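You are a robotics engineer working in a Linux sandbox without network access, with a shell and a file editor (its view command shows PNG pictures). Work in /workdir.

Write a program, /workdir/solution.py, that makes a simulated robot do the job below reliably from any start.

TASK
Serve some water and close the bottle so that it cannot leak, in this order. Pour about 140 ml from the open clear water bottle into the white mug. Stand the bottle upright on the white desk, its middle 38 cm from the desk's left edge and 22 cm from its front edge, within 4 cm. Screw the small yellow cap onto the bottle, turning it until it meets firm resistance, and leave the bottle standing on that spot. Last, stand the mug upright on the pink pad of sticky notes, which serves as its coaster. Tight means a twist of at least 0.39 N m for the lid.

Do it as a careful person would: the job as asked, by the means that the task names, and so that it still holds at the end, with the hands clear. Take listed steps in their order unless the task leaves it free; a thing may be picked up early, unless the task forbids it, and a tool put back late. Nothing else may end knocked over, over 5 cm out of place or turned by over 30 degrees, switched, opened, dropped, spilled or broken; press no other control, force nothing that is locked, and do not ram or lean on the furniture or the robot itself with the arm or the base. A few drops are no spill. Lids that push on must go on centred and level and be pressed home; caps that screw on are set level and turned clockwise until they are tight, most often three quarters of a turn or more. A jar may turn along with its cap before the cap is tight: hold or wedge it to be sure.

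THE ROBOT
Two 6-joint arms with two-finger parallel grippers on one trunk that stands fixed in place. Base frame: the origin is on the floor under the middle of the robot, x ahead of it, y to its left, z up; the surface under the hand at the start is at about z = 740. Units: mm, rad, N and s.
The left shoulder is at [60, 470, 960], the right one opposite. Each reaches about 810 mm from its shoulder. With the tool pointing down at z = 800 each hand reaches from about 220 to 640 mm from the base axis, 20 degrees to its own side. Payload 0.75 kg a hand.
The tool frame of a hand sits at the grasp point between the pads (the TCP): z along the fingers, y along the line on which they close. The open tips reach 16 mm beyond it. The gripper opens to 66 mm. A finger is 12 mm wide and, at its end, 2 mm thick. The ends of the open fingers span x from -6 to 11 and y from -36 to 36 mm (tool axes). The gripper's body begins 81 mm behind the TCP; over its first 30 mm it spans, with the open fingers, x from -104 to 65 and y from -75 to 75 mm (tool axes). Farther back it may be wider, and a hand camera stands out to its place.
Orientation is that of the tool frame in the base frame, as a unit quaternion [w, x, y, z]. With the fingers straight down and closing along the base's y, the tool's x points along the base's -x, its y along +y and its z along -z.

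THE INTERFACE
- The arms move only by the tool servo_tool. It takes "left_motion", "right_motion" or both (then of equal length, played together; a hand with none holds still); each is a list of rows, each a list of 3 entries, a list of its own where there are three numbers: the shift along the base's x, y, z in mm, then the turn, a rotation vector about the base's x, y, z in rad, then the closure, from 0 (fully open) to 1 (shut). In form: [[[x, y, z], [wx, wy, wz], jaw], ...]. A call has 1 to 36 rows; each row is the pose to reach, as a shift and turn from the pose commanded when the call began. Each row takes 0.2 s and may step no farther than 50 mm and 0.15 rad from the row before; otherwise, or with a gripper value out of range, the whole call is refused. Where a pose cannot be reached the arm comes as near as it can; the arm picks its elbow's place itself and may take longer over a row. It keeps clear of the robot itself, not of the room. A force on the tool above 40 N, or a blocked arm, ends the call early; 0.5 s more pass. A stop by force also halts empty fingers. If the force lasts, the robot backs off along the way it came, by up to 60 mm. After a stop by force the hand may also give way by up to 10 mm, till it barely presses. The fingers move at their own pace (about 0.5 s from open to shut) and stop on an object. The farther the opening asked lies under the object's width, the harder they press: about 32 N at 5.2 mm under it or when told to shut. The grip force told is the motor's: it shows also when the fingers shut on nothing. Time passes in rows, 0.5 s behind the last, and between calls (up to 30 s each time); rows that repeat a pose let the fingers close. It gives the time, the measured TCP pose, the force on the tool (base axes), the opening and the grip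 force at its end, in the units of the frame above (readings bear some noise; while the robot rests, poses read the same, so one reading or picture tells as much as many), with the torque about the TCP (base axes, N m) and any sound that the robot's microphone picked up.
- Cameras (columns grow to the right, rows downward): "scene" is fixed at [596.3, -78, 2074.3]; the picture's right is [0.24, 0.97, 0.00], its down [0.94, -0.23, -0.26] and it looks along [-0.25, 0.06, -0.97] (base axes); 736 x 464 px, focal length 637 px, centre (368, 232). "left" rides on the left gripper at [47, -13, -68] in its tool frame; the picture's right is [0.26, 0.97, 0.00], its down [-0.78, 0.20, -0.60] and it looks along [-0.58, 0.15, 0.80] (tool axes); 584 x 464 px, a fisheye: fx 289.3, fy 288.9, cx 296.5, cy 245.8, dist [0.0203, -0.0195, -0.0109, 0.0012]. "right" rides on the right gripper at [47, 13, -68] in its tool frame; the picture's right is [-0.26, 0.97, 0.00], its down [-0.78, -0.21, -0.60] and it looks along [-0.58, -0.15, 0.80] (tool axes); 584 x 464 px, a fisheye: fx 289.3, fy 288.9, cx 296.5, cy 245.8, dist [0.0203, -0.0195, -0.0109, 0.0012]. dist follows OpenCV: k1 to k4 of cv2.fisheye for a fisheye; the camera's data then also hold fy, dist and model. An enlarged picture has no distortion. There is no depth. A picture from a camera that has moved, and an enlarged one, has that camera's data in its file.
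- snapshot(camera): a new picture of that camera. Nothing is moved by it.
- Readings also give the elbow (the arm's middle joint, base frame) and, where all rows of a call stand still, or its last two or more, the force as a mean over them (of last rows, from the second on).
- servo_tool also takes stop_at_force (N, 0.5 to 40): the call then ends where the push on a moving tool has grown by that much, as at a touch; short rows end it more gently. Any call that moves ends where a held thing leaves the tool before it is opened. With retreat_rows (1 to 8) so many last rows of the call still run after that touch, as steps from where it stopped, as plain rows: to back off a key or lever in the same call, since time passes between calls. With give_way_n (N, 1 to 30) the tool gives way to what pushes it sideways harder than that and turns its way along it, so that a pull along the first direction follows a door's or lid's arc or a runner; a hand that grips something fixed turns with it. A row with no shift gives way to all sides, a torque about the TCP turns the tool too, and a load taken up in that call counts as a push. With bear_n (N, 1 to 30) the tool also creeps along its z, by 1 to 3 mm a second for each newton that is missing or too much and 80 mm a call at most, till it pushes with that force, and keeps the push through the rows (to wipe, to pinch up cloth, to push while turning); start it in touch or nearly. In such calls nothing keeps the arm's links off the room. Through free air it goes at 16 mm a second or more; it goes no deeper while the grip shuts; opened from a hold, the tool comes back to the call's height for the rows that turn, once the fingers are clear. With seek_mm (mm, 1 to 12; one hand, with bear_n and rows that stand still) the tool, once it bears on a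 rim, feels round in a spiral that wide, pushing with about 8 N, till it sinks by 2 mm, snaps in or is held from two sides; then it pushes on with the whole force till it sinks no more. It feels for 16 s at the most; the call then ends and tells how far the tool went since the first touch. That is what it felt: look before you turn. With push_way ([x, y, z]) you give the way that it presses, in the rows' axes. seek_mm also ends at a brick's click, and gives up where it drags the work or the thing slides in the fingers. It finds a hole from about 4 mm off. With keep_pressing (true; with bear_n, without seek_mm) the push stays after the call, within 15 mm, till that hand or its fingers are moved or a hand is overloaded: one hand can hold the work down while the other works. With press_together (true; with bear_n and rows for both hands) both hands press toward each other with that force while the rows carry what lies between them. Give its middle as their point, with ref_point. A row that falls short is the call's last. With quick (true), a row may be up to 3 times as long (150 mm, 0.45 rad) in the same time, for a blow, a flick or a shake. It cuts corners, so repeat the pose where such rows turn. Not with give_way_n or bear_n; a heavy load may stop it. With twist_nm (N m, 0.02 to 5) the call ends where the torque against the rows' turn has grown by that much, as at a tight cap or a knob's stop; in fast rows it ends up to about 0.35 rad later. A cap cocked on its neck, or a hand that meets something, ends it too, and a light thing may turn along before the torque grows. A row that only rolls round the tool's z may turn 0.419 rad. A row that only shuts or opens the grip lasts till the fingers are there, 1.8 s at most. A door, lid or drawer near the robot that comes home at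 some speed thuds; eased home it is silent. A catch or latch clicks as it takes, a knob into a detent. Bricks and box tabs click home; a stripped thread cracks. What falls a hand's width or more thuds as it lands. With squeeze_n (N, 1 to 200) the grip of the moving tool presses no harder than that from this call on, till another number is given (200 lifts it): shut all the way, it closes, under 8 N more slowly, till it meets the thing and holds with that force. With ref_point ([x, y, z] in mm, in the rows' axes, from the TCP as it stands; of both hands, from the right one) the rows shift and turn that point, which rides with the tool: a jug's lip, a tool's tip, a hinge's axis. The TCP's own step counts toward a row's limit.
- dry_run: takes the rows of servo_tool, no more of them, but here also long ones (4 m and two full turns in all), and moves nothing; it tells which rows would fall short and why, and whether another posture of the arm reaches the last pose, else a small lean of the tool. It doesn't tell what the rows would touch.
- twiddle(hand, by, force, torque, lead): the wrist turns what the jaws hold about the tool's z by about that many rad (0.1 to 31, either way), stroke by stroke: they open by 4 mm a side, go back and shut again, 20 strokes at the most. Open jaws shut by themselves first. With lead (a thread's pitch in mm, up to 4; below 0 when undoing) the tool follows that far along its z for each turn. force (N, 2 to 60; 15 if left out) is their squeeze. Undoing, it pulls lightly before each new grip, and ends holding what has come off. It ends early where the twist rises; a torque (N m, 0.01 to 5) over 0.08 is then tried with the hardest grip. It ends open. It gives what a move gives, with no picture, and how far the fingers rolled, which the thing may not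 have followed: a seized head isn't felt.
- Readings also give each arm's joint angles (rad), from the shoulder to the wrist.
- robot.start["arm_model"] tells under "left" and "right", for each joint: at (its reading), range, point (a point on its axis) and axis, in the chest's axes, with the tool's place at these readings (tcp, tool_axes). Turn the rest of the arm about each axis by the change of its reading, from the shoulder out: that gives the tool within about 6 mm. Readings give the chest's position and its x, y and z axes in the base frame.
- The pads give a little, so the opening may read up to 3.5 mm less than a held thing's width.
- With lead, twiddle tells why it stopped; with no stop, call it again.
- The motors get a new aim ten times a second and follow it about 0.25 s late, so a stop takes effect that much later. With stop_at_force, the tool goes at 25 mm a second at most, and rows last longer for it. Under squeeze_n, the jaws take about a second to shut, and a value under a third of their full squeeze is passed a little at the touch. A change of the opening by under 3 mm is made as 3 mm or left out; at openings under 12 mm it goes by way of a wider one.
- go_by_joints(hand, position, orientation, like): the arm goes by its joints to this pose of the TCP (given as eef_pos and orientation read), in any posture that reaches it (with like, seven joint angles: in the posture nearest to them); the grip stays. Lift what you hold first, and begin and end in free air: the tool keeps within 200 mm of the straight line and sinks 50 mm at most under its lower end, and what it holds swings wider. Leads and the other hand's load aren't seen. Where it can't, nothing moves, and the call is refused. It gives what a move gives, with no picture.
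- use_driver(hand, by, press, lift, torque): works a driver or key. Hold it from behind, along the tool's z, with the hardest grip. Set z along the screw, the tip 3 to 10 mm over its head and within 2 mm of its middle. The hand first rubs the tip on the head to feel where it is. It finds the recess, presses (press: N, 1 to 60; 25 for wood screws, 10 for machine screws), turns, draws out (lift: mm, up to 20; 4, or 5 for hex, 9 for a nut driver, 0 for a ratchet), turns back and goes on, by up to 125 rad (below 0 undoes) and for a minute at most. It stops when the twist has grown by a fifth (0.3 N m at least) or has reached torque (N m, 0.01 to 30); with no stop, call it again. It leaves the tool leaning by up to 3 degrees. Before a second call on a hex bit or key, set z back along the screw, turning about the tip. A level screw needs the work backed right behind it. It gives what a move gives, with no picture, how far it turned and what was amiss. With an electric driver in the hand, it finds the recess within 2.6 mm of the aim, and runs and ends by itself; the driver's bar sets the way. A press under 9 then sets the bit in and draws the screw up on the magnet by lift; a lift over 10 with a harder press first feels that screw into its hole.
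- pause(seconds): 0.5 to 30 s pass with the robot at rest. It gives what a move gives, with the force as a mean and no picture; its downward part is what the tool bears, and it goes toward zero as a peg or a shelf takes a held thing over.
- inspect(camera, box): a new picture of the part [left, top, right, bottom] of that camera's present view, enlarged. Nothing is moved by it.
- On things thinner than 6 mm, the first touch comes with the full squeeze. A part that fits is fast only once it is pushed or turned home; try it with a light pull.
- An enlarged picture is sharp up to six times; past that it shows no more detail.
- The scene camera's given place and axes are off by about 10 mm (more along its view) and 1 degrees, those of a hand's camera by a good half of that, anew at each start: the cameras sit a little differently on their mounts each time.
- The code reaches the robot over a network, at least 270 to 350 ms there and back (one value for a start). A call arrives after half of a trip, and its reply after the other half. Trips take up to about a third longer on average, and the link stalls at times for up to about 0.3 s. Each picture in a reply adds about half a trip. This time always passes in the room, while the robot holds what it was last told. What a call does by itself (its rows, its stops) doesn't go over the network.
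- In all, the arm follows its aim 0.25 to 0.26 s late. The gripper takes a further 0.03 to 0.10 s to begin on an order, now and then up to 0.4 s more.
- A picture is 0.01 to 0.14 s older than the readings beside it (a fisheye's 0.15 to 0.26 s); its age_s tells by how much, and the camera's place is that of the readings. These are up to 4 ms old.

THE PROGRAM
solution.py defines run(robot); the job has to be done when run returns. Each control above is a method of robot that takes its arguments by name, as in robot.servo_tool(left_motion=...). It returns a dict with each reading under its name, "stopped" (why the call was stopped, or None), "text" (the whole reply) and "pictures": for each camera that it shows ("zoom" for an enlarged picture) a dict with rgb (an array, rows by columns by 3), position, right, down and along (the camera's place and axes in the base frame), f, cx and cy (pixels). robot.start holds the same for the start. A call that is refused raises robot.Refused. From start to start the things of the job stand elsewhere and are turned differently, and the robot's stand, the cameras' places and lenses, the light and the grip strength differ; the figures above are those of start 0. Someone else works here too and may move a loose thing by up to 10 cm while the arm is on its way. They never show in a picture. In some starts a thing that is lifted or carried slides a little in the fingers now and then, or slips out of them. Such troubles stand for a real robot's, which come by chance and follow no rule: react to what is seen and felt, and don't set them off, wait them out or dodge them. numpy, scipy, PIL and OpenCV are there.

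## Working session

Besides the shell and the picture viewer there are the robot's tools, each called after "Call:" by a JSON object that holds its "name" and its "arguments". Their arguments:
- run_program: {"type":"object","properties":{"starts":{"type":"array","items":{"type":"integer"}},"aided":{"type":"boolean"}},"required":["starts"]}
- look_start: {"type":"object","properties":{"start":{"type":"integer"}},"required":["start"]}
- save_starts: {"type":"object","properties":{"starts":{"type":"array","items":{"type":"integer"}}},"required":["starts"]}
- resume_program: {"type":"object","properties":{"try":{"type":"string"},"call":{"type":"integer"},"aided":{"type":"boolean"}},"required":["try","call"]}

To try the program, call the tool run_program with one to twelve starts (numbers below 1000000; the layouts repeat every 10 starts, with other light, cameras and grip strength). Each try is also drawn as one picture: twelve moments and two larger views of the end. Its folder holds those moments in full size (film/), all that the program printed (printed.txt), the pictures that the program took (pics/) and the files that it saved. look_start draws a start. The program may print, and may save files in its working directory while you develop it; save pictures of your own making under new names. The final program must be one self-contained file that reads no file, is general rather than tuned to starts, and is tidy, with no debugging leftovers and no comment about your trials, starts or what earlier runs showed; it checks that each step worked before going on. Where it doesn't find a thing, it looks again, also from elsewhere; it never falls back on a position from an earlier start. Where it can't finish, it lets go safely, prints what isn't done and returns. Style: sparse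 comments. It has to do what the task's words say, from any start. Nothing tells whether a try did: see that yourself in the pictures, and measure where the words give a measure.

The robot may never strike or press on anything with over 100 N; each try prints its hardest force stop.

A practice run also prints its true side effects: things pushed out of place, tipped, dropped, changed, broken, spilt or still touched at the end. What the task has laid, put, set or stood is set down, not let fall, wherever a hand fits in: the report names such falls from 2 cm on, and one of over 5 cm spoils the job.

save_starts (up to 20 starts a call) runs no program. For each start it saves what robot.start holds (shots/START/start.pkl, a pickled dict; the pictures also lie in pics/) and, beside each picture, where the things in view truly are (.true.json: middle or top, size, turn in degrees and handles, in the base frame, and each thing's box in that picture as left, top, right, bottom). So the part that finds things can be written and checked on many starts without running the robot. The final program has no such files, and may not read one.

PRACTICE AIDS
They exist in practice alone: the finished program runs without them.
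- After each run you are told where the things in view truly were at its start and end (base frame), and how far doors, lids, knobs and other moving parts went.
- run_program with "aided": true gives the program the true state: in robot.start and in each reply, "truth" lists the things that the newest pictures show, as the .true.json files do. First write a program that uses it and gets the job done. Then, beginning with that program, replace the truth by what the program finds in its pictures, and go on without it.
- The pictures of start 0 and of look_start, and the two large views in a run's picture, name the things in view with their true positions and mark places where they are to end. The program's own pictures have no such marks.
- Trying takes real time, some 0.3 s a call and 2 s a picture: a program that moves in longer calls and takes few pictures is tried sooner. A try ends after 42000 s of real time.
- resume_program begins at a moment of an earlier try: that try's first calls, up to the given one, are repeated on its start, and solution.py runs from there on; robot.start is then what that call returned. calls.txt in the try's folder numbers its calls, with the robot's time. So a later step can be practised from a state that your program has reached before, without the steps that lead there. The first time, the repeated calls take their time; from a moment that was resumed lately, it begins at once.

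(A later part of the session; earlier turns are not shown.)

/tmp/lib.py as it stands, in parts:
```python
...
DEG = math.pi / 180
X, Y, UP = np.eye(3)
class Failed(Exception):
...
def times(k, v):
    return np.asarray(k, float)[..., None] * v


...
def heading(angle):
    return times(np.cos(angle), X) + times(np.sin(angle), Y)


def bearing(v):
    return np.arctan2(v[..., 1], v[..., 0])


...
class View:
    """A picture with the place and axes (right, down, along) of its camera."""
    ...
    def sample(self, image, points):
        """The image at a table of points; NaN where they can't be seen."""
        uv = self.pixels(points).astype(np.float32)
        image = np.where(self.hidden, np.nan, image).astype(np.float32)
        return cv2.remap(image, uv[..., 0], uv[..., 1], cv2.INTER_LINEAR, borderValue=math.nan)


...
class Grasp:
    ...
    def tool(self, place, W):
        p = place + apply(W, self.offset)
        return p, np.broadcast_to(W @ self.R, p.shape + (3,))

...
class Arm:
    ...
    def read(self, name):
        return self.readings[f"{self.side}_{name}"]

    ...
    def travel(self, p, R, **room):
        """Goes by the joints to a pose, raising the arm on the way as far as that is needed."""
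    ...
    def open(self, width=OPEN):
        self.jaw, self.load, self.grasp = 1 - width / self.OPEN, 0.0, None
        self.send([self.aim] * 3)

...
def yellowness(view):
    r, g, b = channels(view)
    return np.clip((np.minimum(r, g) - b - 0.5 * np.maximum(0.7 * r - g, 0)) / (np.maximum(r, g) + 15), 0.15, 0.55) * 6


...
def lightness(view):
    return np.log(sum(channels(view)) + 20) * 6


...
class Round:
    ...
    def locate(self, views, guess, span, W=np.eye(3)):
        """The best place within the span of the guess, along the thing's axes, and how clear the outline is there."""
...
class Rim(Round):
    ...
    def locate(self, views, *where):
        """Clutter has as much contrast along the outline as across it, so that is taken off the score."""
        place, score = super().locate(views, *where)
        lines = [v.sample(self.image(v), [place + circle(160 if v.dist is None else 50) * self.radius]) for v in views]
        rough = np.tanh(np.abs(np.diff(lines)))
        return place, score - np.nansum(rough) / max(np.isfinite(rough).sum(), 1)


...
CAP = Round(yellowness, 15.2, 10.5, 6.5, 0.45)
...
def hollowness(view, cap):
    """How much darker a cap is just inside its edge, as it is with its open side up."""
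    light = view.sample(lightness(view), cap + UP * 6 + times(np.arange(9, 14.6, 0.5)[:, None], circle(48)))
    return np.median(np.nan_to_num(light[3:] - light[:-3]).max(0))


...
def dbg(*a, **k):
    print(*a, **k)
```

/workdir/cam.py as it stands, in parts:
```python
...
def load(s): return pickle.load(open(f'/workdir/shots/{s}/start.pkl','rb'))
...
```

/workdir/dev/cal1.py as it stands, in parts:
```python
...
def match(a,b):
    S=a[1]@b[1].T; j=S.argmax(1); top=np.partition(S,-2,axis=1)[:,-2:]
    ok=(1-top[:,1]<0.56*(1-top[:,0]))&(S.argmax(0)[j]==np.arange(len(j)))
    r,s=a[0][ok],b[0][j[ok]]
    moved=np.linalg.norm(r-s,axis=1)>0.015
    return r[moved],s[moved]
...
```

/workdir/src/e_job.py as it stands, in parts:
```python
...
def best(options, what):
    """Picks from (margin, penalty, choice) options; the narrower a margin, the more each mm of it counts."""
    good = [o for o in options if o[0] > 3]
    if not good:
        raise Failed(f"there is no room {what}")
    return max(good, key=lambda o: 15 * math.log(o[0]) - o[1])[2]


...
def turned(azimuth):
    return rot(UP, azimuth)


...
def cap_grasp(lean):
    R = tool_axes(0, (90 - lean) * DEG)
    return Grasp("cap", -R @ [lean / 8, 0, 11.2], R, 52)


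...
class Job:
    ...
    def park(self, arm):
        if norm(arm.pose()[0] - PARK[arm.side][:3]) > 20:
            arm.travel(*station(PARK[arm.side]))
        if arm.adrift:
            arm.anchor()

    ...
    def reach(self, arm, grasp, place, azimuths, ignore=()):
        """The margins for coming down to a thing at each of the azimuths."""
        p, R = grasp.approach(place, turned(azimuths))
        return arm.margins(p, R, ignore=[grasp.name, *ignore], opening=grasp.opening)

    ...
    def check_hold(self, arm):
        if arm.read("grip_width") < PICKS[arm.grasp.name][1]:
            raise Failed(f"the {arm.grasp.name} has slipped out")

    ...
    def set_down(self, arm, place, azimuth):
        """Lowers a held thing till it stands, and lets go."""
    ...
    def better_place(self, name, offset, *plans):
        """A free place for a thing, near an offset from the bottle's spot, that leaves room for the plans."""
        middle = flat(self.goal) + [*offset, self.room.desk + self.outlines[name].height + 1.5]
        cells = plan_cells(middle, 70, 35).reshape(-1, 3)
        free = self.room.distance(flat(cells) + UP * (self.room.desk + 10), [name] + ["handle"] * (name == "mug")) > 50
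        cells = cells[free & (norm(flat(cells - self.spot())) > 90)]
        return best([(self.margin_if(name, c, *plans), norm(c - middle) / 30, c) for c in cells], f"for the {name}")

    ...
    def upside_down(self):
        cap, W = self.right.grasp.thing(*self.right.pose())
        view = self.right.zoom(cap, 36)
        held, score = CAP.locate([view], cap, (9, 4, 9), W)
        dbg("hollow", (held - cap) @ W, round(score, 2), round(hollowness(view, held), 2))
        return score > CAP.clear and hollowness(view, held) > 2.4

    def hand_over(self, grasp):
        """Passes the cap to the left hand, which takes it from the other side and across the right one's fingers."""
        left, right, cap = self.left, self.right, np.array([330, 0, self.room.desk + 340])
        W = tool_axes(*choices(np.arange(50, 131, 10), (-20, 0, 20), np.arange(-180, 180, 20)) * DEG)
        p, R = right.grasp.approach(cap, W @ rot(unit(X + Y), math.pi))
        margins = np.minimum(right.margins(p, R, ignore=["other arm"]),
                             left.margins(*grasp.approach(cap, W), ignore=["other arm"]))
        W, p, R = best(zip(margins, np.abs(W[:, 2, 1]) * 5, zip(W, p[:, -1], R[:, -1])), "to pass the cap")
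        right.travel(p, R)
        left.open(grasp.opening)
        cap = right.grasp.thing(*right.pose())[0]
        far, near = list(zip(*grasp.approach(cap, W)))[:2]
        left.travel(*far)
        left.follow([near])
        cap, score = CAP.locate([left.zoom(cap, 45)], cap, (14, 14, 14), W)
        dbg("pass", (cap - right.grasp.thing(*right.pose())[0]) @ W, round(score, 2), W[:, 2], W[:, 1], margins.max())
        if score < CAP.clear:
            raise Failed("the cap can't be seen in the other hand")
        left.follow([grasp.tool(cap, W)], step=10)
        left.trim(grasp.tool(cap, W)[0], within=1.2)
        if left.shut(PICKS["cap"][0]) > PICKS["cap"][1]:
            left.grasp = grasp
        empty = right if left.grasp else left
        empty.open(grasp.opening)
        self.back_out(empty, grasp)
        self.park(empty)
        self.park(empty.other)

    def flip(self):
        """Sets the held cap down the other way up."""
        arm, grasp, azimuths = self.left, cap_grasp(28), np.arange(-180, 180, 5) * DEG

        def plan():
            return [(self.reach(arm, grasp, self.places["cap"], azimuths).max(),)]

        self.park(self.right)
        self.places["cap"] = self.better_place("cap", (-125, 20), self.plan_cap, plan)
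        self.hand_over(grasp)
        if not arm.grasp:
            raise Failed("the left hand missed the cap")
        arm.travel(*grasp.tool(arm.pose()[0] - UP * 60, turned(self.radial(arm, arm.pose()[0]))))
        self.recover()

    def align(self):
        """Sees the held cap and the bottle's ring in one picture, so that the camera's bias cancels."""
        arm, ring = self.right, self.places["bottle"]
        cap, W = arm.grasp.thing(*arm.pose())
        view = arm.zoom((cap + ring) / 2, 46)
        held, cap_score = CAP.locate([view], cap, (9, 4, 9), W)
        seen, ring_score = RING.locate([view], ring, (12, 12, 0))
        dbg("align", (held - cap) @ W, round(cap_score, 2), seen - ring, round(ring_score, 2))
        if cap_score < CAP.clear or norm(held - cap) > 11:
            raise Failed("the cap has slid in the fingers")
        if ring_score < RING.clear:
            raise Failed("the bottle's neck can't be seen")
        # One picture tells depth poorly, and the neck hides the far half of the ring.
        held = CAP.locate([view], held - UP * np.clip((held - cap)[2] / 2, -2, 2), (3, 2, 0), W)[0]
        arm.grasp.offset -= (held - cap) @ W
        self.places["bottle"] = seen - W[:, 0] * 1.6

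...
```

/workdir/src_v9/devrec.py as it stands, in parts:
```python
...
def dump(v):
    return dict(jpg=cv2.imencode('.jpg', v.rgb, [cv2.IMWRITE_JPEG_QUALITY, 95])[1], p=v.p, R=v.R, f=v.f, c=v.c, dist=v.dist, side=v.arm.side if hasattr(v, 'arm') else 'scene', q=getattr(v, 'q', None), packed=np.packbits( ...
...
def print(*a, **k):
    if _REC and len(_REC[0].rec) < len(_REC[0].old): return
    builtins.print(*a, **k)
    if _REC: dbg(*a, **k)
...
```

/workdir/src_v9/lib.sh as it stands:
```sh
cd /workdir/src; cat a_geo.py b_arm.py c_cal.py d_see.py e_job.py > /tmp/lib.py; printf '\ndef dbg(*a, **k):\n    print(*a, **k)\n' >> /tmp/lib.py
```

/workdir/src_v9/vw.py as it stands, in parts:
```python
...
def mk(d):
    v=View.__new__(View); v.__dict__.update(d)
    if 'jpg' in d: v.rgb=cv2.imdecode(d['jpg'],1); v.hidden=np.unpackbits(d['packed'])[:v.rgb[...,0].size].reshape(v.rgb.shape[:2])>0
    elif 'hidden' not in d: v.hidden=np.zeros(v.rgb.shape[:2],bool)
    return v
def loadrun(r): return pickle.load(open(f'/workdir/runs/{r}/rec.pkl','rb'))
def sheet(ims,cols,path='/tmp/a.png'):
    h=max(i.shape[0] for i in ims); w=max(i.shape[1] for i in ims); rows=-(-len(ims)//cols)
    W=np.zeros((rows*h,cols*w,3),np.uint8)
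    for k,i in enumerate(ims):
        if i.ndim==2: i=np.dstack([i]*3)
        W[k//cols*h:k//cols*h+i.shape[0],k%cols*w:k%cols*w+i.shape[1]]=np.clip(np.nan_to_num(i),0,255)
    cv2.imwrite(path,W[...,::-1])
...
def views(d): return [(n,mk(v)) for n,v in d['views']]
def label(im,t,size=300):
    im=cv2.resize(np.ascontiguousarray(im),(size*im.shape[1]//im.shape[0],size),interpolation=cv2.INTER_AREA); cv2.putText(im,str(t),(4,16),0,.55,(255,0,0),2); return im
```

```bash
cd /workdir/src; python3 - <<'E'
s=open('e_job.py').read()
a=s.index('    def flip(self):'); b=s.index('    def align(self):')
s=s[:a]+'''    def flip(self):
        """Sets the held cap down the other way up."""
        arm, grasp, azimuths = self.left, cap_grasp(28), np.arange(-180, 180, 5) * DEG

        def plan():
            return [(m, 0, a) for m, a in zip(self.reach(arm, grasp, self.places["cap"], azimuths), azimuths)]

        self.park(self.right)
        place = self.places["cap"] = self.better_place("cap", (-125, 20), self.plan_cap, plan)
        azimuth = best(plan(), "to set the cap down")
        self.hand_over(grasp)
        arm.travel(*grasp.tool(place + UP * 62, turned(azimuth)))
        self.check_hold(arm)
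        self.set_down(arm, place, azimuth)
        self.park(arm)

'''+s[b:]
s=s.replace('''        self.park(empty)
        self.park(empty.other)
''','''        self.park(empty)
        if empty is left:
            raise Failed("the left hand missed the cap")
''')
s=s.replace('hollowness(view, held) > 2.4','hollowness(view, held) > 2.5')
open('e_job.py','w').write(s)
E
sh lib.sh; python3 offline.py 0 1 2 3 4 5 6 7 8 9 2>&1 | grep -v '^tilt\|^took\|^turn\|^pressed\|^pass'
```

```text
flip to [-125.    20.   746.5] 18 26
0 ok lean 0 stroke 330 robot 335s calls 127 cpu 2.5
flip to [-125.   -15.   746.5] 19 21
1 ok lean 0 stroke 330 robot 326s calls 127 cpu 2.6
flip to [-160.   -15.   746.5] 8 9
2 ok lean 0 stroke 330 robot 337s calls 128 cpu 2.4
flip to [-125.   -15.   746.5] 14 26
3 ok lean 0 stroke 330 robot 329s calls 126 cpu 2.4
flip to [-125.   -15.   746.5] 15 21
4 ok lean 10 stroke 190 robot 329s calls 134 cpu 2.2
flip to [-125.   -50.   746.5] 15 23
5 ok lean 0 stroke 330 robot 325s calls 126 cpu 2.2
flip to [-125.    20.   746.5] 24 28
6 ok lean 0 stroke 330 robot 362s calls 138 cpu 4.0
flip to [-125.   -15.   746.5] 19 21
7 ok lean 0 stroke 330 robot 334s calls 127 cpu 2.8
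flip to [-125.    20.   746.5] 29 31
8 ok lean 18 stroke 130 robot 359s calls 142 cpu 2.4
flip to [-160.    20.   746.5] 35 35
9 ok lean 10 stroke 200 robot 360s calls 143 cpu 3.4
```

```bash
cd /workdir; cat > src/t_flip.py <<'E'

_upside, _forced = Job.upside_down, []
def _upside_down(self):
    real = _upside(self)
    if not _forced:
        _forced.append(1); print("FORCED flip"); return True
    return real
Job.upside_down = _upside_down
E
src/mk.sh "a_geo.py b_arm.py c_cal.py d_see.py e_job.py devrec.py t_dev.py t_flip.py"; wc solution.py; df -h . | tail -1
```

```text
 1642  9618 80684 solution.py
/dev/vda        252G  6.9G   75G   9% /
```

Call:
{"name": "run_program", "arguments": {"starts": [280,281,284,288], "aided": true}}

```text
start 280: the program ran to its end; ended at 679 s after 333 calls; force stops 0; side effects: none; picture: runs/047_start280/film.png
truly, at the start (base frame, mm): water bottle middle [574.0, -49.0, 846.0], turned 119.0 degrees; mug middle [430.0, 32.0, 787.0], turned -179.0 degrees; white desk top top [580.0, -550.0, 740.0], turned -90.0 degrees; sticky notes middle [283.0, 219.0, 745.0], turned 142.0 degrees; wax heater lid middle [346.0, -294.0, 847.0], turned -90.0 degrees; lid middle [300.0, -140.0, 746.0], turned -90.0 degrees; wax heater middle [346.0, -294.0, 783.0], turned -90.0 degrees; heater dial middle [312.0, -382.0, 786.0], turned to 0.0 degrees (shut 0.0, open 240.0); wax heater cord middle [431.0, -308.0, 747.0]; wax heater plug middle [506.0, -297.0, 760.0], turned -72.0 degrees
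truly, at the end (base frame, mm): water bottle middle [415.0, -84.0, 846.0], turned 123.0 degrees; mug middle [284.0, 208.0, 797.0], turned -111.0 degrees; white desk top top [580.0, -550.0, 740.0], turned -90.0 degrees; sticky notes middle [283.0, 219.0, 745.0], turned 142.0 degrees; wax heater lid middle [346.0, -294.0, 847.0], turned -90.0 degrees; heater dial middle [312.0, -382.0, 786.0], turned to 0.0 degrees (shut 0.0, open 240.0); wax heater middle [346.0, -294.0, 783.0], turned -90.0 degrees; lid middle [415.0, -84.0, 950.0], turned 148.0 degrees; wax heater cord middle [431.0, -308.0, 747.0]; bag of terminals middle [397.0, -636.0, 787.0], turned -90.0 degrees; wax heater plug middle [506.0, -297.0, 760.0], turned -72.0 degrees
truly, parts that move: heater dial turns from 0 (shut) to 240 (open) degrees: 0 at the start, 0 to 0 on the way, 0 at the end; carton flap turns from 0 (shut) to 170 (open) degrees: 26.9 at the start, 26.9 to 26.9 on the way, 26.9 at the end
The mug holds about 140 ml.
FORCED flip
Trouble while closing the bottle: the cap is still upside down
The cap resists with 0.58 N m after 263 degrees.
Done.

start 281: the program ran to its end; ended at 668 s after 323 calls; force stops 0; side effects: none; picture: runs/047_start281/film.png
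truly, at the start (base frame, mm): water bottle middle [468.0, -136.0, 846.0], turned -86.0 degrees; mug middle [375.0, 53.0, 787.0], turned -170.0 degrees; white desk top top [580.0, -550.0, 740.0], turned -90.0 degrees; sticky notes middle [305.0, 196.0, 745.0], turned 42.0 degrees; wax heater lid middle [346.0, -294.0, 847.0], turned -90.0 degrees; lid middle [300.0, -140.0, 746.0], turned -90.0 degrees; wax heater middle [346.0, -294.0, 783.0], turned -90.0 degrees; wax heater cord middle [431.0, -308.0, 747.0]; wax heater plug middle [507.0, -297.0, 760.0], turned -72.0 degrees; screw middle [528.0, 55.0, 742.0], turned -83.0 degrees; screw middle [553.0, 60.0, 742.0], turned -88.0 degrees; mouse middle [608.0, -226.0, 761.0], turned -82.0 degrees; round mouse mat middle [575.0, -273.0, 741.0], turned -90.0 degrees; mouse cord middle [630.0, -186.0, 752.0]; silver striped mouse middle [615.0, -303.0, 761.0], turned -76.0 degrees
truly, at the end (base frame, mm): water bottle middle [416.0, -86.0, 846.0], turned -54.0 degrees; mug middle [299.0, 184.0, 797.0], turned -105.0 degrees; white desk top top [580.0, -550.0, 740.0], turned -90.0 degrees; sticky notes middle [306.0, 196.0, 745.0], turned 42.0 degrees; wax heater lid middle [346.0, -294.0, 847.0], turned -90.0 degrees; heater dial middle [312.0, -382.0, 786.0], turned to 0.0 degrees (shut 0.0, open 240.0); wax heater middle [346.0, -294.0, 783.0], turned -90.0 degrees; lid middle [416.0, -86.0, 950.0], turned -148.0 degrees; bag of terminals middle [397.0, -636.0, 787.0], turned -90.0 degrees; wax heater cord middle [431.0, -308.0, 747.0]
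truly, parts that move: heater dial turns from 0 (shut) to 240 (open) degrees: 0 at the start, 0 to 0 on the way, 0 at the end; carton flap turns from 0 (shut) to 170 (open) degrees: 26.9 at the start, 26.9 to 26.9 on the way, 26.9 at the end
The mug holds about 135 ml.
FORCED flip
Trouble while closing the bottle: the cap is still upside down
The cap resists with 0.60 N m after 272 degrees.
Done.

start 284: the program ran to its end; ended at 1378 s after 573 calls; force stops 0; side effects: none; picture: runs/047_start284/film.png
truly, at the start (base frame, mm): water bottle middle [606.0, -20.0, 846.0], turned 177.0 degrees; mug middle [388.0, 100.0, 787.0], turned -126.0 degrees; white desk top top [580.0, -500.0, 740.0], turned -90.0 degrees; sticky notes middle [330.0, 268.0, 745.0], turned 102.0 degrees; bag of terminals middle [397.0, -586.0, 787.0], turned -90.0 degrees; clear zip bag middle [377.0, -792.0, 749.0], its own corners [[275.0, -718.0, 744.0], [263.0, -837.0, 741.0], [468.0, -881.0, 740.0], [479.0, -764.0, 779.0]], 74% lying open; stiff cable offcut middle [320.0, -975.0, 769.0], turned -90.0 degrees; right alt key middle [633.0, -684.0, 764.0], slid to -0.0 (shut 0.0, open 3.0); right fn key middle [634.0, -706.0, 764.0], slid to -0.0 (shut 0.0, open 3.0); menu key middle [634.0, -728.0, 764.0], slid to -0.0 (shut 0.0, open 3.0); right ctrl key middle [634.0, -751.0, 764.0], slid to -0.0 (shut 0.0, open 3.0); space key middle [632.0, -617.0, 764.0], slid to -0.0 (shut 0.0, open 3.0); left arrow key middle [635.0, -777.0, 764.0], slid to -0.0 (shut 0.0, open 3.0); dot key middle [651.0, -685.0, 764.0], slid to -0.0 (shut 0.0, open 3.0); slash key middle [652.0, -703.0, 764.0], slid to -0.0 (shut 0.0, open 3.0); down arrow key middle [635.0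, -795.0, 764.0], slid to -0.0 (shut 0.0, open 3.0)
truly, at the end (base frame, mm): water bottle middle [407.0, -41.0, 846.0], turned 168.0 degrees; mug middle [388.0, 100.0, 787.0], turned -126.0 degrees; white desk top top [580.0, -500.0, 740.0], turned -90.0 degrees; sticky notes middle [330.0, 268.0, 745.0], turned 102.0 degrees; wax heater lid middle [346.0, -244.0, 847.0], turned -90.0 degrees; heater dial middle [312.0, -332.0, 786.0], turned to 0.0 degrees (shut 0.0, open 240.0); bag of terminals middle [397.0, -586.0, 787.0], turned -90.0 degrees; wax heater middle [346.0, -244.0, 783.0], turned -90.0 degrees; wax heater cord middle [431.0, -258.0, 747.0]; wax heater plug middle [507.0, -247.0, 760.0], turned -72.0 degrees
truly, parts that move: right alt key slides from 0 (shut) to 3 (open) mm: -0 at the start, -0 to -0 on the way, -0 at the end; right fn key slides from 0 (shut) to 3 (open) mm: -0 at the start, -0 to -0 on the way, -0 at the end; menu key slides from 0 (shut) to 3 (open) mm: -0 at the start, -0 to -0 on the way, -0 at the end; right ctrl key slides from 0 (shut) to 3 (open) mm: -0 at the start, -0 to -0 on the way, -0 at the end; space key slides from 0 (shut) to 3 (open) mm: -0 at the start, -0 to -0 on the way, -0 at the end; left arrow key slides from 0 (shut) to 3 (open) mm: -0 at the start, -0 to -0 on the way, -0 at the end; dot key slides from 0 (shut) to 3 (open) mm: -0 at the start, -0 to -0 on the way, -0 at the end; slash key slides from 0 (shut) to 3 (open) mm: -0 at the start, -0 to -0 on the way, -0 at the end
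The mug holds about 144 ml.
FORCED flip
Trouble while closing the bottle: the cap didn't go on the neck
Trouble while closing the bottle: the cap didn't go on the neck
Trouble while closing the bottle: the cap didn't go on the neck
Trouble while closing the bottle: the cap didn't go on the neck
Trouble while closing the bottle: the cap didn't go on the neck
Trouble while closing the bottle: the cap didn't go on the neck
Not done: closing the bottle, letting go of the bottle, standing the mug on the pad, clearing the hands

start 288: the program ran to its end; ended at 915 s after 405 calls; force stops 0; side effects: none; picture: runs/047_start288/film.png
truly, at the start (base frame, mm): water bottle middle [611.0, -23.0, 846.0], turned 83.0 degrees; mug middle [368.0, 129.0, 787.0], turned -1.0 degrees; sticky notes middle [452.0, 261.0, 745.0], turned -134.0 degrees; wax heater lid middle [396.0, -244.0, 847.0], turned -90.0 degrees; lid middle [350.0, -90.0, 746.0], turned -90.0 degrees; wax heater middle [396.0, -244.0, 783.0], turned -90.0 degrees; heater dial middle [362.0, -332.0, 786.0], turned to 0.0 degrees (shut 0.0, open 240.0); wax heater cord middle [481.0, -258.0, 747.0]; wax heater plug middle [557.0, -247.0, 760.0], turned -72.0 degrees; round mouse mat middle [625.0, -223.0, 741.0], turned -90.0 degrees; mouse middle [658.0, -176.0, 761.0], turned -82.0 degrees
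truly, at the end (base frame, mm): water bottle middle [441.0, -40.0, 846.0], turned 42.0 degrees; mug middle [462.0, 264.0, 797.0], turned 4.0 degrees; white desk top top [630.0, -500.0, 740.0], turned -90.0 degrees; sticky notes middle [452.0, 261.0, 745.0], turned -133.0 degrees; wax heater lid middle [396.0, -244.0, 847.0], turned -90.0 degrees; heater dial middle [362.0, -332.0, 786.0], turned to 0.0 degrees (shut 0.0, open 240.0); bag of terminals middle [447.0, -586.0, 787.0], turned -90.0 degrees; wax heater middle [396.0, -244.0, 783.0], turned -90.0 degrees; lid middle [441.0, -40.0, 950.0], turned 2.0 degrees; wax heater cord middle [481.0, -258.0, 747.0]
truly, parts that move: heater dial turns from 0 (shut) to 240 (open) degrees: 0 at the start, 0 to 0 on the way, 0 at the end; carton flap turns from 0 (shut) to 170 (open) degrees: 26.9 at the start, 26.9 to 26.9 on the way, 26.9 at the end
The mug holds about 146 ml.
FORCED flip
Trouble while closing the bottle: the cap is still upside down
Trouble while closing the bottle: the cap didn't go on the neck
The cap resists with 0.57 N m after 375 degrees.
Done.
```

```bash
cd /workdir; for s in 280 281 284 288; do echo == $s; grep -a 'hollow\|pass \|FORCED\|Trouble\|took cap\|seated\|pressed\|felt\|align' runs/047_start$s/dbg.txt; done
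```

```text
== 280
[146] took cap 30.4 [0.63 0.28 1.44] 74.52907536777707 -1.0
[148] hollow [-0.8   0.16  2.2 ] 0.83 0.38
[148] FORCED flip
[155] pass [-0.96  0.97  3.39] 0.81 [0.34 0.94 0.  ] [-0.94  0.34  0.  ] 35.0
[184] took cap 30.4 [-0.58 -1.71  0.61] 120.10726919055823 -1.0
[186] hollow [ 0.4  -0.16  1.92] 0.83 2.95
[186] Trouble while closing the bottle: the cap is still upside down
[209] took cap 30.4 [-0.6  -0.51 -2.14] 129.8769304400054 -1.0
[211] hollow [-0.16  0.56  1.68] 0.84 2.73
[218] pass [-1.67  0.51  4.91] 0.79 [0.34 0.94 0.  ] [-0.94  0.34  0.  ] 35.0
[248] took cap 30.0 [-1.45  0.78 -1.57] 120.09114631401005 -1.0
[250] hollow [-2.    0.    0.16] 0.83 0.61
[263] align [-2.08 -0.24 -0.84] 0.86 [-1.24 -2.6   0.  ] 0.55
[269] pressed [0.69 0.45 6.27] [11.3, 12.1, 21.1]
[270] seated? [0.07 0.69 0.6 ] 0.81 3.60422054169851
[271] felt [ 3.16  3.09 -0.82] None
== 281
[146] took cap 30.6 [-0.38  0.34 -2.02] 74.17266292515544 -1.0
[148] hollow [ 0.48  0.76 -1.12] 0.83 0.41
[148] FORCED flip
[155] pass [-2.38  0.11  4.39] 0.79 [0.34 0.94 0.  ] [-0.94  0.34  0.  ] 35.0
[182] took cap 30.4 [ 0.64  1.71 -1.16] 57.60439100851124 -1.0
[184] hollow [-1.84  0.44 -0.12] 0.79 3.59
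[184] Trouble while closing the bottle: the cap is still upside down
[205] took cap 30.2 [ 0.49  1.02 -0.73] 137.31822634199239 -1.0
[207] hollow [ 0.4   0.76 -0.64] 0.82 3.08
[214] pass [-3.19 -0.76  4.36] 0.8 [0.34 0.94 0.  ] [-0.94  0.34  0.  ] 35.0
[241] took cap 30.3 [ 0.31  0.89 -0.28] 57.589194460683295 -1.0
[243] hollow [ 0.4   1.   -2.04] 0.78 0.7
[256] align [ 0.    0.44 -2.16] 0.83 [-2.16  0.4   0.  ] 0.44
[262] pressed [ 0.72 -1.41  0.35] [19.0, 20.9, 7.5]
== 284
[138] took cap 30.4 [-0.69 -1.67 -0.11] -32.65290179111238 -0.9702957262759964
[140] hollow [0.6  0.36 0.56] 0.81 0.58
[140] FORCED flip
[147] pass [0.1  1.94 0.15] 0.81 [0.5  0.87 0.  ] [-0.87  0.5   0.  ] 35.0
[181] took cap 30.8 [-1.24 -1.5  -1.03] 144.15092620695737 -0.9702957262759964
[183] hollow [-1.04  0.6   1.64] 0.83 2.15
[198] align [-1.   -0.16  0.84] 0.91 [-0.8  4.4  0. ] 0.41
[202] pressed [1.25 1.02 7.58] [12.4, 12.1, 21.5]
[203] seated? [-0.09  0.61  0.32] 0.86 4.611038512973664
[204] felt [ 4.23 -8.16  6.96] None
[205] seated? [-0.11  0.58  0.  ] 0.86 3.6729481585894064
[205] Trouble while closing the bottle: the cap didn't go on the neck
[233] took cap 30.4 [1.21 1.79 0.88] 144.16223445127528 -0.9702957262759964
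[235] hollow [-0.8   0.2   2.24] 0.83 2.26
[250] align [-0.24  0.24  1.08] 0.92 [-0.6   1.76  0.  ] 0.41
[256] pressed [-0.4   0.15  7.37] [10.6, 11.5, 20.9]
[257] seated? [-0.09 -0.54  0.6 ] 0.88 4.697550939758457
[258] felt [-0.25 -6.52  7.16] None
[259] seated? [-0.04  2.98  3.44] 0.7 7.324464591413744
[259] Trouble while closing the bottle: the cap didn't go on the neck
[309] took cap 30.4 [-0.84 -0.47  1.13] 144.25210582771686 -0.9702957262759964
[311] hollow [-3.16  0.36  4.16] 0.84 2.46
[326] align [-2.44 -0.    3.04] 0.92 [-0.6   3.56  0.  ] 0.42
[328] pressed [1.04 0.75 8.06] [10.7, 10.9, 20.8]
[329] seated? [-0.06  0.65  0.36] 0.87 5.112229645917978
[330] felt [ 0.68 -6.61  7.85] None
[331] seated? [-0.01  0.85  0.68] 0.86 5.226709150780721
[331] Trouble while closing the bottle: the cap didn't go on the neck
[384] took cap 30.2 [-0.17  0.16  1.05] 144.35110332633633 -0.9702957262759964
[386] hollow [-2.52  0.28  4.52] 0.84 2.49
[401] align [-2.44  0.44  3.2 ] 0.92 [-0.76  3.16  0.  ] 0.42
[403] pressed [1.13 1.51 7.38] [11.5, 12.6, 20.2]
[404] seated? [-0.06 -0.22  0.44] 0.83 4.517220595495928
[405] felt [2.66 3.49 7.53] None
[406] seated? [-0.1  -0.01  0.24] 0.87 4.469244217686196
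[406] Trouble while closing the bottle: the cap didn't go on the neck
[455] took cap 30.2 [-0.46  1.27  1.08] 134.85361958924972 -0.9702957262759964
[457] hollow [-3.76  1.    4.16] 0.86 1.65
[470] align [-3.16  0.4   3.32] 0.92 [-0.6   4.48  0.  ] 0.42
[472] pressed [1.43 1.27 7.59] [11.9, 11.6, 21.1]
[473] seated? [-0.07  0.03  0.44] 0.84 4.719291923685773
[474] felt [ 5.88 -9.62  7.43] None
[475] seated? [-0.05  0.74  0.84] 0.89 4.964915626588322
[475] Trouble while closing the bottle: the cap didn't go on the neck
[525] took cap 30.2 [-1.17  0.98  2.26] 134.9687429298386 -0.9702957262759964
[527] hollow [-5.68  1.    5.52] 0.87 2.02
[543] align [-5.96  0.68  5.2 ] 0.92 [-0.4   4.84  0.  ] 0.41
[549] pressed [1.3  1.55 8.39] [10.1, 12.0, 20.7]
[550] seated? [-0.1  -0.13  0.24] 0.85 5.245551114745808
[551] felt [3.52 0.04 8.06] None
[552] seated? [-0.14  0.14 -0.24] 0.84 4.412966535647229
[552] Trouble while closing the bottle: the cap didn't go on the neck
== 288
[138] took cap 30.4 [-0.19  0.34  2.02] -37.06834919752324 -0.9271838545667872
[140] hollow [-2.4   1.32  4.12] 0.83 0.18
[140] FORCED flip
[147] pass [-2.23 -1.99 -4.61] 0.77 [0.47 0.81 0.34] [ 0.87 -0.5  -0.  ] 35.0
[178] took cap 30.4 [ 1.79 -0.42  0.12] 38.42627196185883 -0.9271838545667872
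[180] hollow [-2.84  0.64  2.  ] 0.8 3.01
[180] Trouble while closing the bottle: the cap is still upside down
[200] took cap 30.4 [1.78 0.09 0.61] 38.577918516685294 -0.9271838545667872
[202] hollow [-1.28  0.84  1.84] 0.82 3.12
[209] pass [-1.43 -1.77 -3.21] 0.75 [0.47 0.81 0.34] [ 0.87 -0.5  -0.  ] 35.0
[242] took cap 30.8 [ 0.66 -0.18  0.31] 38.32815929346078 -0.9271838545667872
[244] hollow [-1.4   1.16  0.12] 0.83 0.43
[256] align [-0.2  0.6 -0.4] 0.93 [0.84 3.84 0.  ] 0.42
[259] pressed [1.31 2.57 6.48] [14.5, 12.2, 19.2]
[260] seated? [-0.12  0.    0.  ] 0.93 3.21581871019805
[261] felt [3.28 8.25 7.17] None
[262] seated? [-0.16 -0.12 -0.16] 0.92 3.7610485038160277
[262] Trouble while closing the bottle: the cap didn't go on the neck
[313] took cap 30.4 [2.99 0.42 2.  ] 38.153320254151694 -0.9510565162951536
[315] hollow [-2.96  0.6   2.12] 0.81 0.4
[329] align [-3.16  0.16 -0.44] 0.92 [1.36 4.4  0.  ] 0.46
[335] pressed [0.93 0.67 0.78] [4.2, 4.3, 11.0]
```

```bash
cd /workdir; cat src/vw.py; ls /tmp/*.py | head -80; ls runs | tail -30
```

```text
import sys,pickle,json,time; sys.path[:0]=['/tmp','/workdir','/workdir/src']
from lib import *
np.set_printoptions(precision=2, suppress=True, linewidth=190)
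def mk(d):
    v=View.__new__(View); v.__dict__.update(d)
    if 'jpg' in d: v.rgb=cv2.imdecode(d['jpg'],1); v.hidden=np.unpackbits(d['packed'])[:v.rgb[...,0].size].reshape(v.rgb.shape[:2])>0
    elif 'hidden' not in d: v.hidden=np.zeros(v.rgb.shape[:2],bool)
    return v
def loadrun(r): return pickle.load(open(f'/workdir/runs/{r}/rec.pkl','rb'))
def sheet(ims,cols,path='/tmp/a.png'):
    h=max(i.shape[0] for i in ims); w=max(i.shape[1] for i in ims); rows=-(-len(ims)//cols)
    W=np.zeros((rows*h,cols*w,3),np.uint8)
    for k,i in enumerate(ims):
        if i.ndim==2: i=np.dstack([i]*3)
        W[k//cols*h:k//cols*h+i.shape[0],k%cols*w:k%cols*w+i.shape[1]]=np.clip(np.nan_to_num(i),0,255)
    cv2.imwrite(path,W[...,::-1])
def rgbat(v,P): return np.dstack([v.sample(v.rgb[...,c],P) for c in range(3)])
LAY={0:((574,-49),(449,32),-179,(283,219),(300,-140)),1:((468,-136),(394,56),-170,(305,196),(300,-140)),2:((581,-142),(377,-33),159,(398,156),(300,-190)),3:((596,-137),(352,38),-109,(448,153),(300,-190)),4:((606,-20),(399,115),-126,(330,268),(300,-90)),5:((582,-73),(377,25),-11,(416,201),(300,-140)),6:((503,-165),(302,-39),166,(337,152),(300,-190)),7:((561,-19),(334,120),-97,(498,224),(300,-140)),8:((611,-23),(349,129),-1,(452,261),(350,-90)),9:((624,-82),(537,151),31,(367,155),(350,-140))}
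def lay(s):
    b,m,h,p,c=LAY[s%10]; return dict(ring=np.r_[b,938.4],rim=np.r_[m,833.45],handle=h*DEG,pad=np.r_[p,750.],cap=np.r_[c,746.5])
def truth(d,n,names=('water bottle','mug','lid','sticky notes')):
    for k in range(n,-1,-1):
        t=d['rec'][k][2].get('truth')
        if t: return {x['name']:(x['centre'],x.get('yaw'),x.get('tilt')) for x in t if x['name'] in names}
def views(d): return [(n,mk(v)) for n,v in d['views']]
def label(im,t,size=300):
    im=cv2.resize(np.ascontiguousarray(im),(size*im.shape[1]//im.shape[0],size),interpolation=cv2.INTER_AREA); cv2.putText(im,str(t),(4,16),0,.55,(255,0,0),2); return im
/tmp/a1.py
/tmp/al.py
/tmp/b1.py
/tmp/c1.py
/tmp/c2.py
/tmp/d1.py
/tmp/d6.py
/tmp/f1.py
/tmp/f10.py
/tmp/f2.py
/tmp/f3.py
/tmp/f9.py
/tmp/g1.py
/tmp/h1.py
/tmp/lib.py
/tmp/lib5.py
/tmp/m.py
/tmp/m1.py
/tmp/m2.py
/tmp/m3.py
/tmp/mv.py
/tmp/q1.py
/tmp/q10.py
/tmp/q11.py
/tmp/q12.py
/tmp/q13.py
/tmp/q2.py
/tmp/q3.py
/tmp/q4.py
/tmp/q5.py
/tmp/q6.py
/tmp/q7.py
/tmp/q8.py
/tmp/q9.py
/tmp/r1.py
/tmp/r2.py
/tmp/r3.py
/tmp/r4.py
/tmp/r5.py
/tmp/r6.py
/tmp/r7.py
/tmp/r8.py
/tmp/r9.py
/tmp/rp.py
/tmp/s.py
/tmp/s1.py
/tmp/s2.py
/tmp/s3.py
/tmp/sol024.py
/tmp/st.py
/tmp/t.py
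/tmp/tr.py
/tmp/v1.py
/tmp/w1.py
040_start1000
040_start1001
040_start1002
040_start1003
040_start1004
040_start1005
040_start1006
040_start1007
040_start1008
040_start1009
041_start120795
041_start2917
041_start30573
041_start41239
041_start48210
041_start5684
041_start66806
041_start7351
041_start803128
041_start912462
042_start41239
042_start7351
043_start7351
044_start7351
045_start7351
046_start7351
047_start280
047_start281
047_start284
047_start288
```

```bash
cd /workdir; grep -l hollow /tmp/*.py; cat > /tmp/h2.py <<'E'
import sys,re; sys.path.insert(0,'/workdir/src')
from vw import *
ims=[]
for s in (280,281,284,288):
    r=f'047_start{s}'; d=loadrun(r); V=dict(views(d))
    for l in open(f'/workdir/runs/{r}/dbg.txt'):
        m=re.match(r'\[(\d+)\] hollow .* (\S+)$',l)
        if m: ims.append(label(V[int(m[1])].rgb,f'{s} {m[1]} {m[2]}',260))
sheet(ims,6)
E
python3 /tmp/h2.py
```

```text
/tmp/lib.py
/tmp/r6.py
```

View /tmp/a.png

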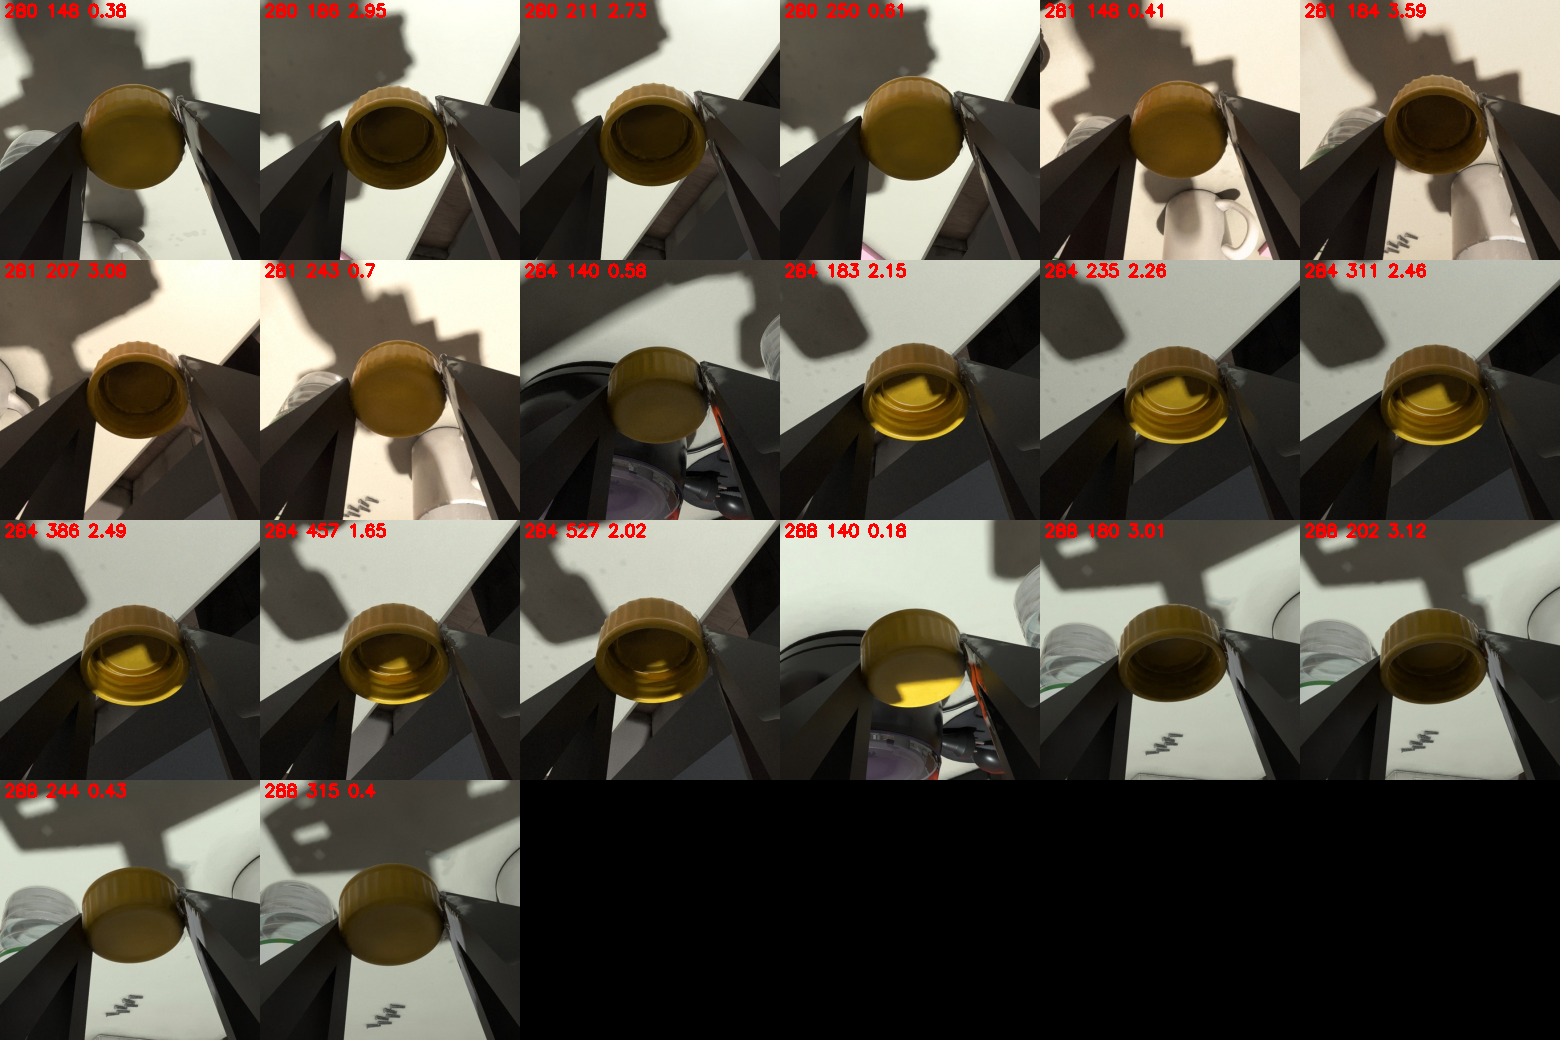

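```bash
cd /workdir; cat /tmp/r6.py; ls -la /tmp/*.pkl
```

```text
import sys,glob,re,os; sys.path.insert(0,'/workdir/src')
from vw import *
def hollow(view, cap):
    light = view.sample(lightness(view), cap + UP * 6 + times(np.arange(9, 14.6, 0.5)[:, None], circle(48)))
    return np.median(np.nan_to_num(light[3:] - light[:-3]).max(0))
for n in (163,166,188,242,294,297,315,318,320,339,393,395):
    f=f'/workdir/runs/041_start7351/pics/{n}_zoom.png'
    j=json.load(open(f[:-3]+'json')); j['rgb']=cv2.imread(f)[...,::-1].copy(); v=View(j)
    m=ndimage.binary_opening(yellowness(v)>2.6,iterations=8); y,x=np.argwhere(m).mean(0); ray=v.R@np.r_[([x,y]-v.c)/v.f,1]
    g=v.p+ray*(-80 if n in(188,242,339) else 745-v.p[2])/ray[2]
    c,s=CAP.locate([v],g,(10,10,12)); print(n,round(s,2),round(hollow(v,c),2))
out=[]
for f in sorted(glob.glob('/workdir/runs/0[234]*/rec.pkl')):
    r=f.split('/')[3]; t=f[:-7]+'dbg.txt'
    if int(r[:3])<27: continue
    if not os.path.exists(t): t=f[:-7]+'printed.txt'
    L=[l for l in open(t) if ' align ' in l or 'look right cap' in l]
    if not L: continue
    d=loadrun(r); V=dict(d['views'])
    for l in L:
        n=int(re.match(r'\[(\d+)',l)[1]); v=mk(V[n])
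        if 'align' in l:
            R=v.R@v.mount[1].T; g=v.p-R@v.mount[0]+R[:,2]*12; c,s=CAP.locate([v],g,(9,9,9))
        else: c,s=CAP.locate([v],np.array(re.findall(r'\[(.*?)\]',l)[1].split(),float),(2,2,0))
        if s>.5: out.append(('align' in l,round(float(hollow(v,c)),2),r,n))
for k in(0,1):
    o=sorted([x for x in out if x[0]==k],key=lambda x:-x[1]); print(k,len(o),o[:6],np.median([x[1] for x in o]))
-rw-r--r-- 1 agent agent 12289129 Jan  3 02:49 /tmp/aligns.pkl
```

```bash
cd /workdir; cat > /tmp/h3.py <<'E'
import sys,glob,re,os; sys.path.insert(0,'/workdir/src')
from vw import *
S=[]
def pol(v,c):
    a=bearing(v.p-c)
    return v.sample(lightness(v), c+UP*6+times(np.arange(0,16.1,0.5)[:,None], heading(a+np.arange(-24,24)*7.5*DEG)))
for n in (188,242,339):
    f=f'/workdir/runs/041_start7351/pics/{n}_zoom.png'
    j=json.load(open(f[:-3]+'json')); j['rgb']=cv2.imread(f)[...,::-1].copy(); v=View(j)
    m=ndimage.binary_opening(yellowness(v)>2.6,iterations=8); y,x=np.argwhere(m).mean(0); ray=v.R@np.r_[([x,y]-v.c)/v.f,1]
    g=v.p+ray*(-80)/ray[2]
    c,s=CAP.locate([v],g,(10,10,12)); S.append((n==339,'7351',n,pol(v,c),'align',v.rgb))
INV={280:(186,211),281:(184,207),288:(180,202)}
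for f in sorted(glob.glob('/workdir/runs/0[234]*/rec.pkl')):
    r=f.split('/')[3]; t=f[:-7]+'dbg.txt'
    if int(r[:3])<27 or '7351' in r: continue
    if not os.path.exists(t): t=f[:-7]+'printed.txt'
    L=[l for l in open(t) if ' align ' in l or ' hollow ' in l]
    if not L: continue
    d=loadrun(r); V=dict(d['views'])
    for l in L:
        n=int(re.match(r'\[(\d+)',l)[1]); v=mk(V[n])
        R=v.R@v.mount[1].T; g=v.p-R@v.mount[0]+R[:,2]*12; c,s=CAP.locate([v],g,(9,9,9))
        st=int(r.split('start')[1])
        inv=r[:3]=='047' and (n in INV.get(st,()) or st==284 and n>150)
        if s>.5: S.append((inv,r,n,pol(v,c),l.split()[1],v.rgb))
pickle.dump(S,open('/tmp/hol.pkl','wb'))
print(len(S),sum(s[0] for s in S))
E
python3 /tmp/h3.py
cat > /tmp/h4.py <<'E'
import pickle,numpy as np
S=pickle.load(open('/tmp/hol.pkl','rb'))
def m0(L): l=L[18:30]; return np.median(np.nan_to_num(l[3:]-l[:-3]).max(0))
def near(L): l=L[18:30,14:35]; return np.median(np.nan_to_num(l[3:]-l[:-3]).max(0))
def near2(L): l=L[20:28,14:35]; return np.median(np.nan_to_num(l[2:]-l[:-2]).max(0))
def near3(L): l=L[18:28,14:35]; return np.median(np.nan_to_num(l[3:]-l[:-3]).max(0))
def all2(L): l=L[18:28]; return np.median(np.nan_to_num(l[2:]-l[:-2]).max(0))
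def tv(L): l=L[6:26]; return np.median(np.abs(np.diff(l,axis=0)).sum(0))
def tv2(L): l=L[4:24]; return np.median(np.abs(np.diff(l,2,axis=0)).sum(0))
def tv3(L): l=L[4:27]; return np.median(np.abs(np.diff(l,2,axis=0)).sum(0))
def tv4(L): l=L[14:27]; return np.median(np.abs(np.diff(l,axis=0)).sum(0))
for f in (m0,near,near2,near3,all2,tv,tv2,tv3,tv4):
    a=sorted(f(s[3]) for s in S if s[0]); b=sorted((f(s[3]),s[1],s[2]) for s in S if not s[0])
    print(f.__name__,np.round(a[:4],2),round(np.median(a),2),'|',[(round(float(x[0]),2),x[1],x[2]) for x in b[-3:]],round(np.median([x[0] for x in b]),2),'ratio',round(a[0]/b[-1][0],2))
E
python3 /tmp/h4.py
```

```text
64 19
m0 [1.63 1.82 1.98 2.2 ] 2.73 | [(1.34, '047_start281', 256), (1.38, '042_start41239', 183), (1.66, '038_start229', 218)] 0.48 ratio 0.98
near [0.31 1.1  1.23 1.34] 2.11 | [(2.07, '032_start42', 182), (2.07, '047_start280', 263), (2.2, '032_start100', 162)] 1.55 ratio 0.14
near2 [0.1  0.38 0.41 0.43] 0.63 | [(1.3, '039_start235', 195), (1.3, '047_start288', 329), (1.4, '039_start207', 196)] 0.78 ratio 0.07
near3 [0.08 0.23 0.34 0.35] 0.7 | [(1.6, '047_start288', 329), (1.63, '039_start235', 195), (1.78, '039_start207', 196)] 0.98 ratio 0.05
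all2 [0.9  1.12 1.13 1.16] 1.39 | [(0.36, '038_start229', 218), (0.37, '039_start214', 176), (0.46, '032_start39', 188)] 0.2 ratio 1.95
tv [5.46 5.65 5.7  5.75] 7.34 | [(3.08, '039_start214', 176), (3.67, '037_start224', 156), (4.35, '032_start39', 188)] 1.75 ratio 1.25
tv2 [6.1  6.19 6.24 6.28] 7.63 | [(4.22, '039_start214', 176), (4.72, '037_start224', 156), (5.49, '032_start39', 188)] 2.11 ratio 1.11
tv3 [7.06 7.46 7.58 7.62] 10.09 | [(5.16, '037_start226', 161), (5.48, '037_start224', 156), (6.6, '032_start39', 188)] 2.63 ratio 1.07
tv4 [3.34 3.45 3.55 3.57] 4.41 | [(2.47, '037_start224', 156), (2.83, '047_start288', 329), (3.02, '032_start39', 188)] 1.33 ratio 1.11
```

```bash
cd /workdir; cat > /tmp/h4.py <<'E'
import pickle,numpy as np,itertools
S=pickle.load(open('/tmp/hol.pkl','rb'))
R=[]
for lo,hi,k,q in itertools.product((12,16,18,20),(26,27,28,29),(1,2,3),(30,50,65)):
    def f(L): l=L[lo:hi]; return np.percentile(np.nan_to_num(l[k:]-l[:-k]).max(0),q)
    a=sorted(f(s[3]) for s in S if s[0]); b=sorted(f(s[3]) for s in S if not s[0]); h=max(f(s[3]) for s in S if not s[0] and s[4]=='hollow')
    R.append((a[0]/b[-1],lo/2,(hi-1)/2,k,q,np.round(a[:3],2),round(float(np.median(a)),2),np.round(b[-3:],2),round(float(h),2)))
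for r in sorted(R,key=lambda r:-r[0])[:25]: print(*r)
E
python3 /tmp/h4.py
```

```text
2.6883218 10.0 14.0 2 50 [1.22 1.34 1.37] 1.58 [0.39 0.43 0.45] 0.36
2.649573 9.0 14.0 3 50 [1.5  1.53 1.54] 1.88 [0.45 0.51 0.57] 0.39
2.6111107 9.0 14.0 2 50 [1.35 1.36 1.37] 1.59 [0.42 0.43 0.52] 0.42
2.4253697 6.0 13.0 3 50 [1.26 1.26 1.31] 1.58 [0.41 0.44 0.52] 0.31
2.4030087 9.0 13.0 3 50 [0.91 0.96 1.02] 1.17 [0.32 0.38 0.38] 0.21
2.2524087 10.0 14.0 3 50 [1.05 1.38 1.53] 1.87 [0.42 0.42 0.47] 0.33
2.2142928 9.0 13.5 3 50 [1.04 1.09 1.26] 1.48 [0.41 0.43 0.47] 0.24
2.1877708 8.0 14.0 3 50 [1.54 1.68 1.69] 2.04 [0.57 0.65 0.7 ] 0.41
2.148212 9.0 14.0 1 30 [0.6  0.64 0.65] 0.72 [0.23 0.26 0.28] 0.2
2.0525498 6.0 14.0 2 30 [0.9  0.91 0.97] 1.22 [0.33 0.35 0.44] 0.28
2.050732 10.0 13.0 3 50 [0.66 0.82 0.88] 1.14 [0.29 0.3  0.32] 0.2
2.0312512 8.0 13.0 3 50 [1.04 1.15 1.17] 1.36 [0.33 0.39 0.51] 0.25
2.0074344 8.0 14.0 2 50 [1.35 1.4  1.44] 1.69 [0.47 0.59 0.67] 0.43
2.0037587 10.0 13.0 2 50 [0.69 0.9  0.9 ] 1.08 [0.27 0.33 0.34] 0.21
1.9994266 10.0 14.0 1 50 [0.89 0.89 0.9 ] 1.09 [0.3  0.32 0.44] 0.3
1.9834806 8.0 14.0 2 30 [0.83 0.84 0.88] 1.1 [0.28 0.33 0.42] 0.28
1.9546361 6.0 13.5 3 50 [1.36 1.45 1.47] 1.82 [0.45 0.51 0.7 ] 0.34
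1.9490898 9.0 13.5 2 50 [0.9  1.12 1.13] 1.39 [0.36 0.37 0.46] 0.3
1.9473586 10.0 12.5 2 50 [0.62 0.62 0.64] 0.73 [0.25 0.29 0.32] 0.18
1.9462069 9.0 13.0 3 65 [1.31 1.42 1.42] 1.74 [0.44 0.61 0.67] 0.32
1.9424555 10.0 14.0 1 30 [0.47 0.49 0.52] 0.71 [0.22 0.23 0.24] 0.18
1.9367045 9.0 13.5 2 65 [1.26 1.27 1.41] 1.79 [0.64 0.64 0.65] 0.35
1.9338473 10.0 14.0 2 30 [0.52 0.62 0.62] 1.08 [0.23 0.26 0.27] 0.19
1.920466 9.0 13.0 2 65 [1.11 1.18 1.19] 1.64 [0.5  0.57 0.58] 0.28
1.8939312 6.0 13.5 2 30 [0.81 0.82 0.83] 0.97 [0.33 0.34 0.43] 0.24
```

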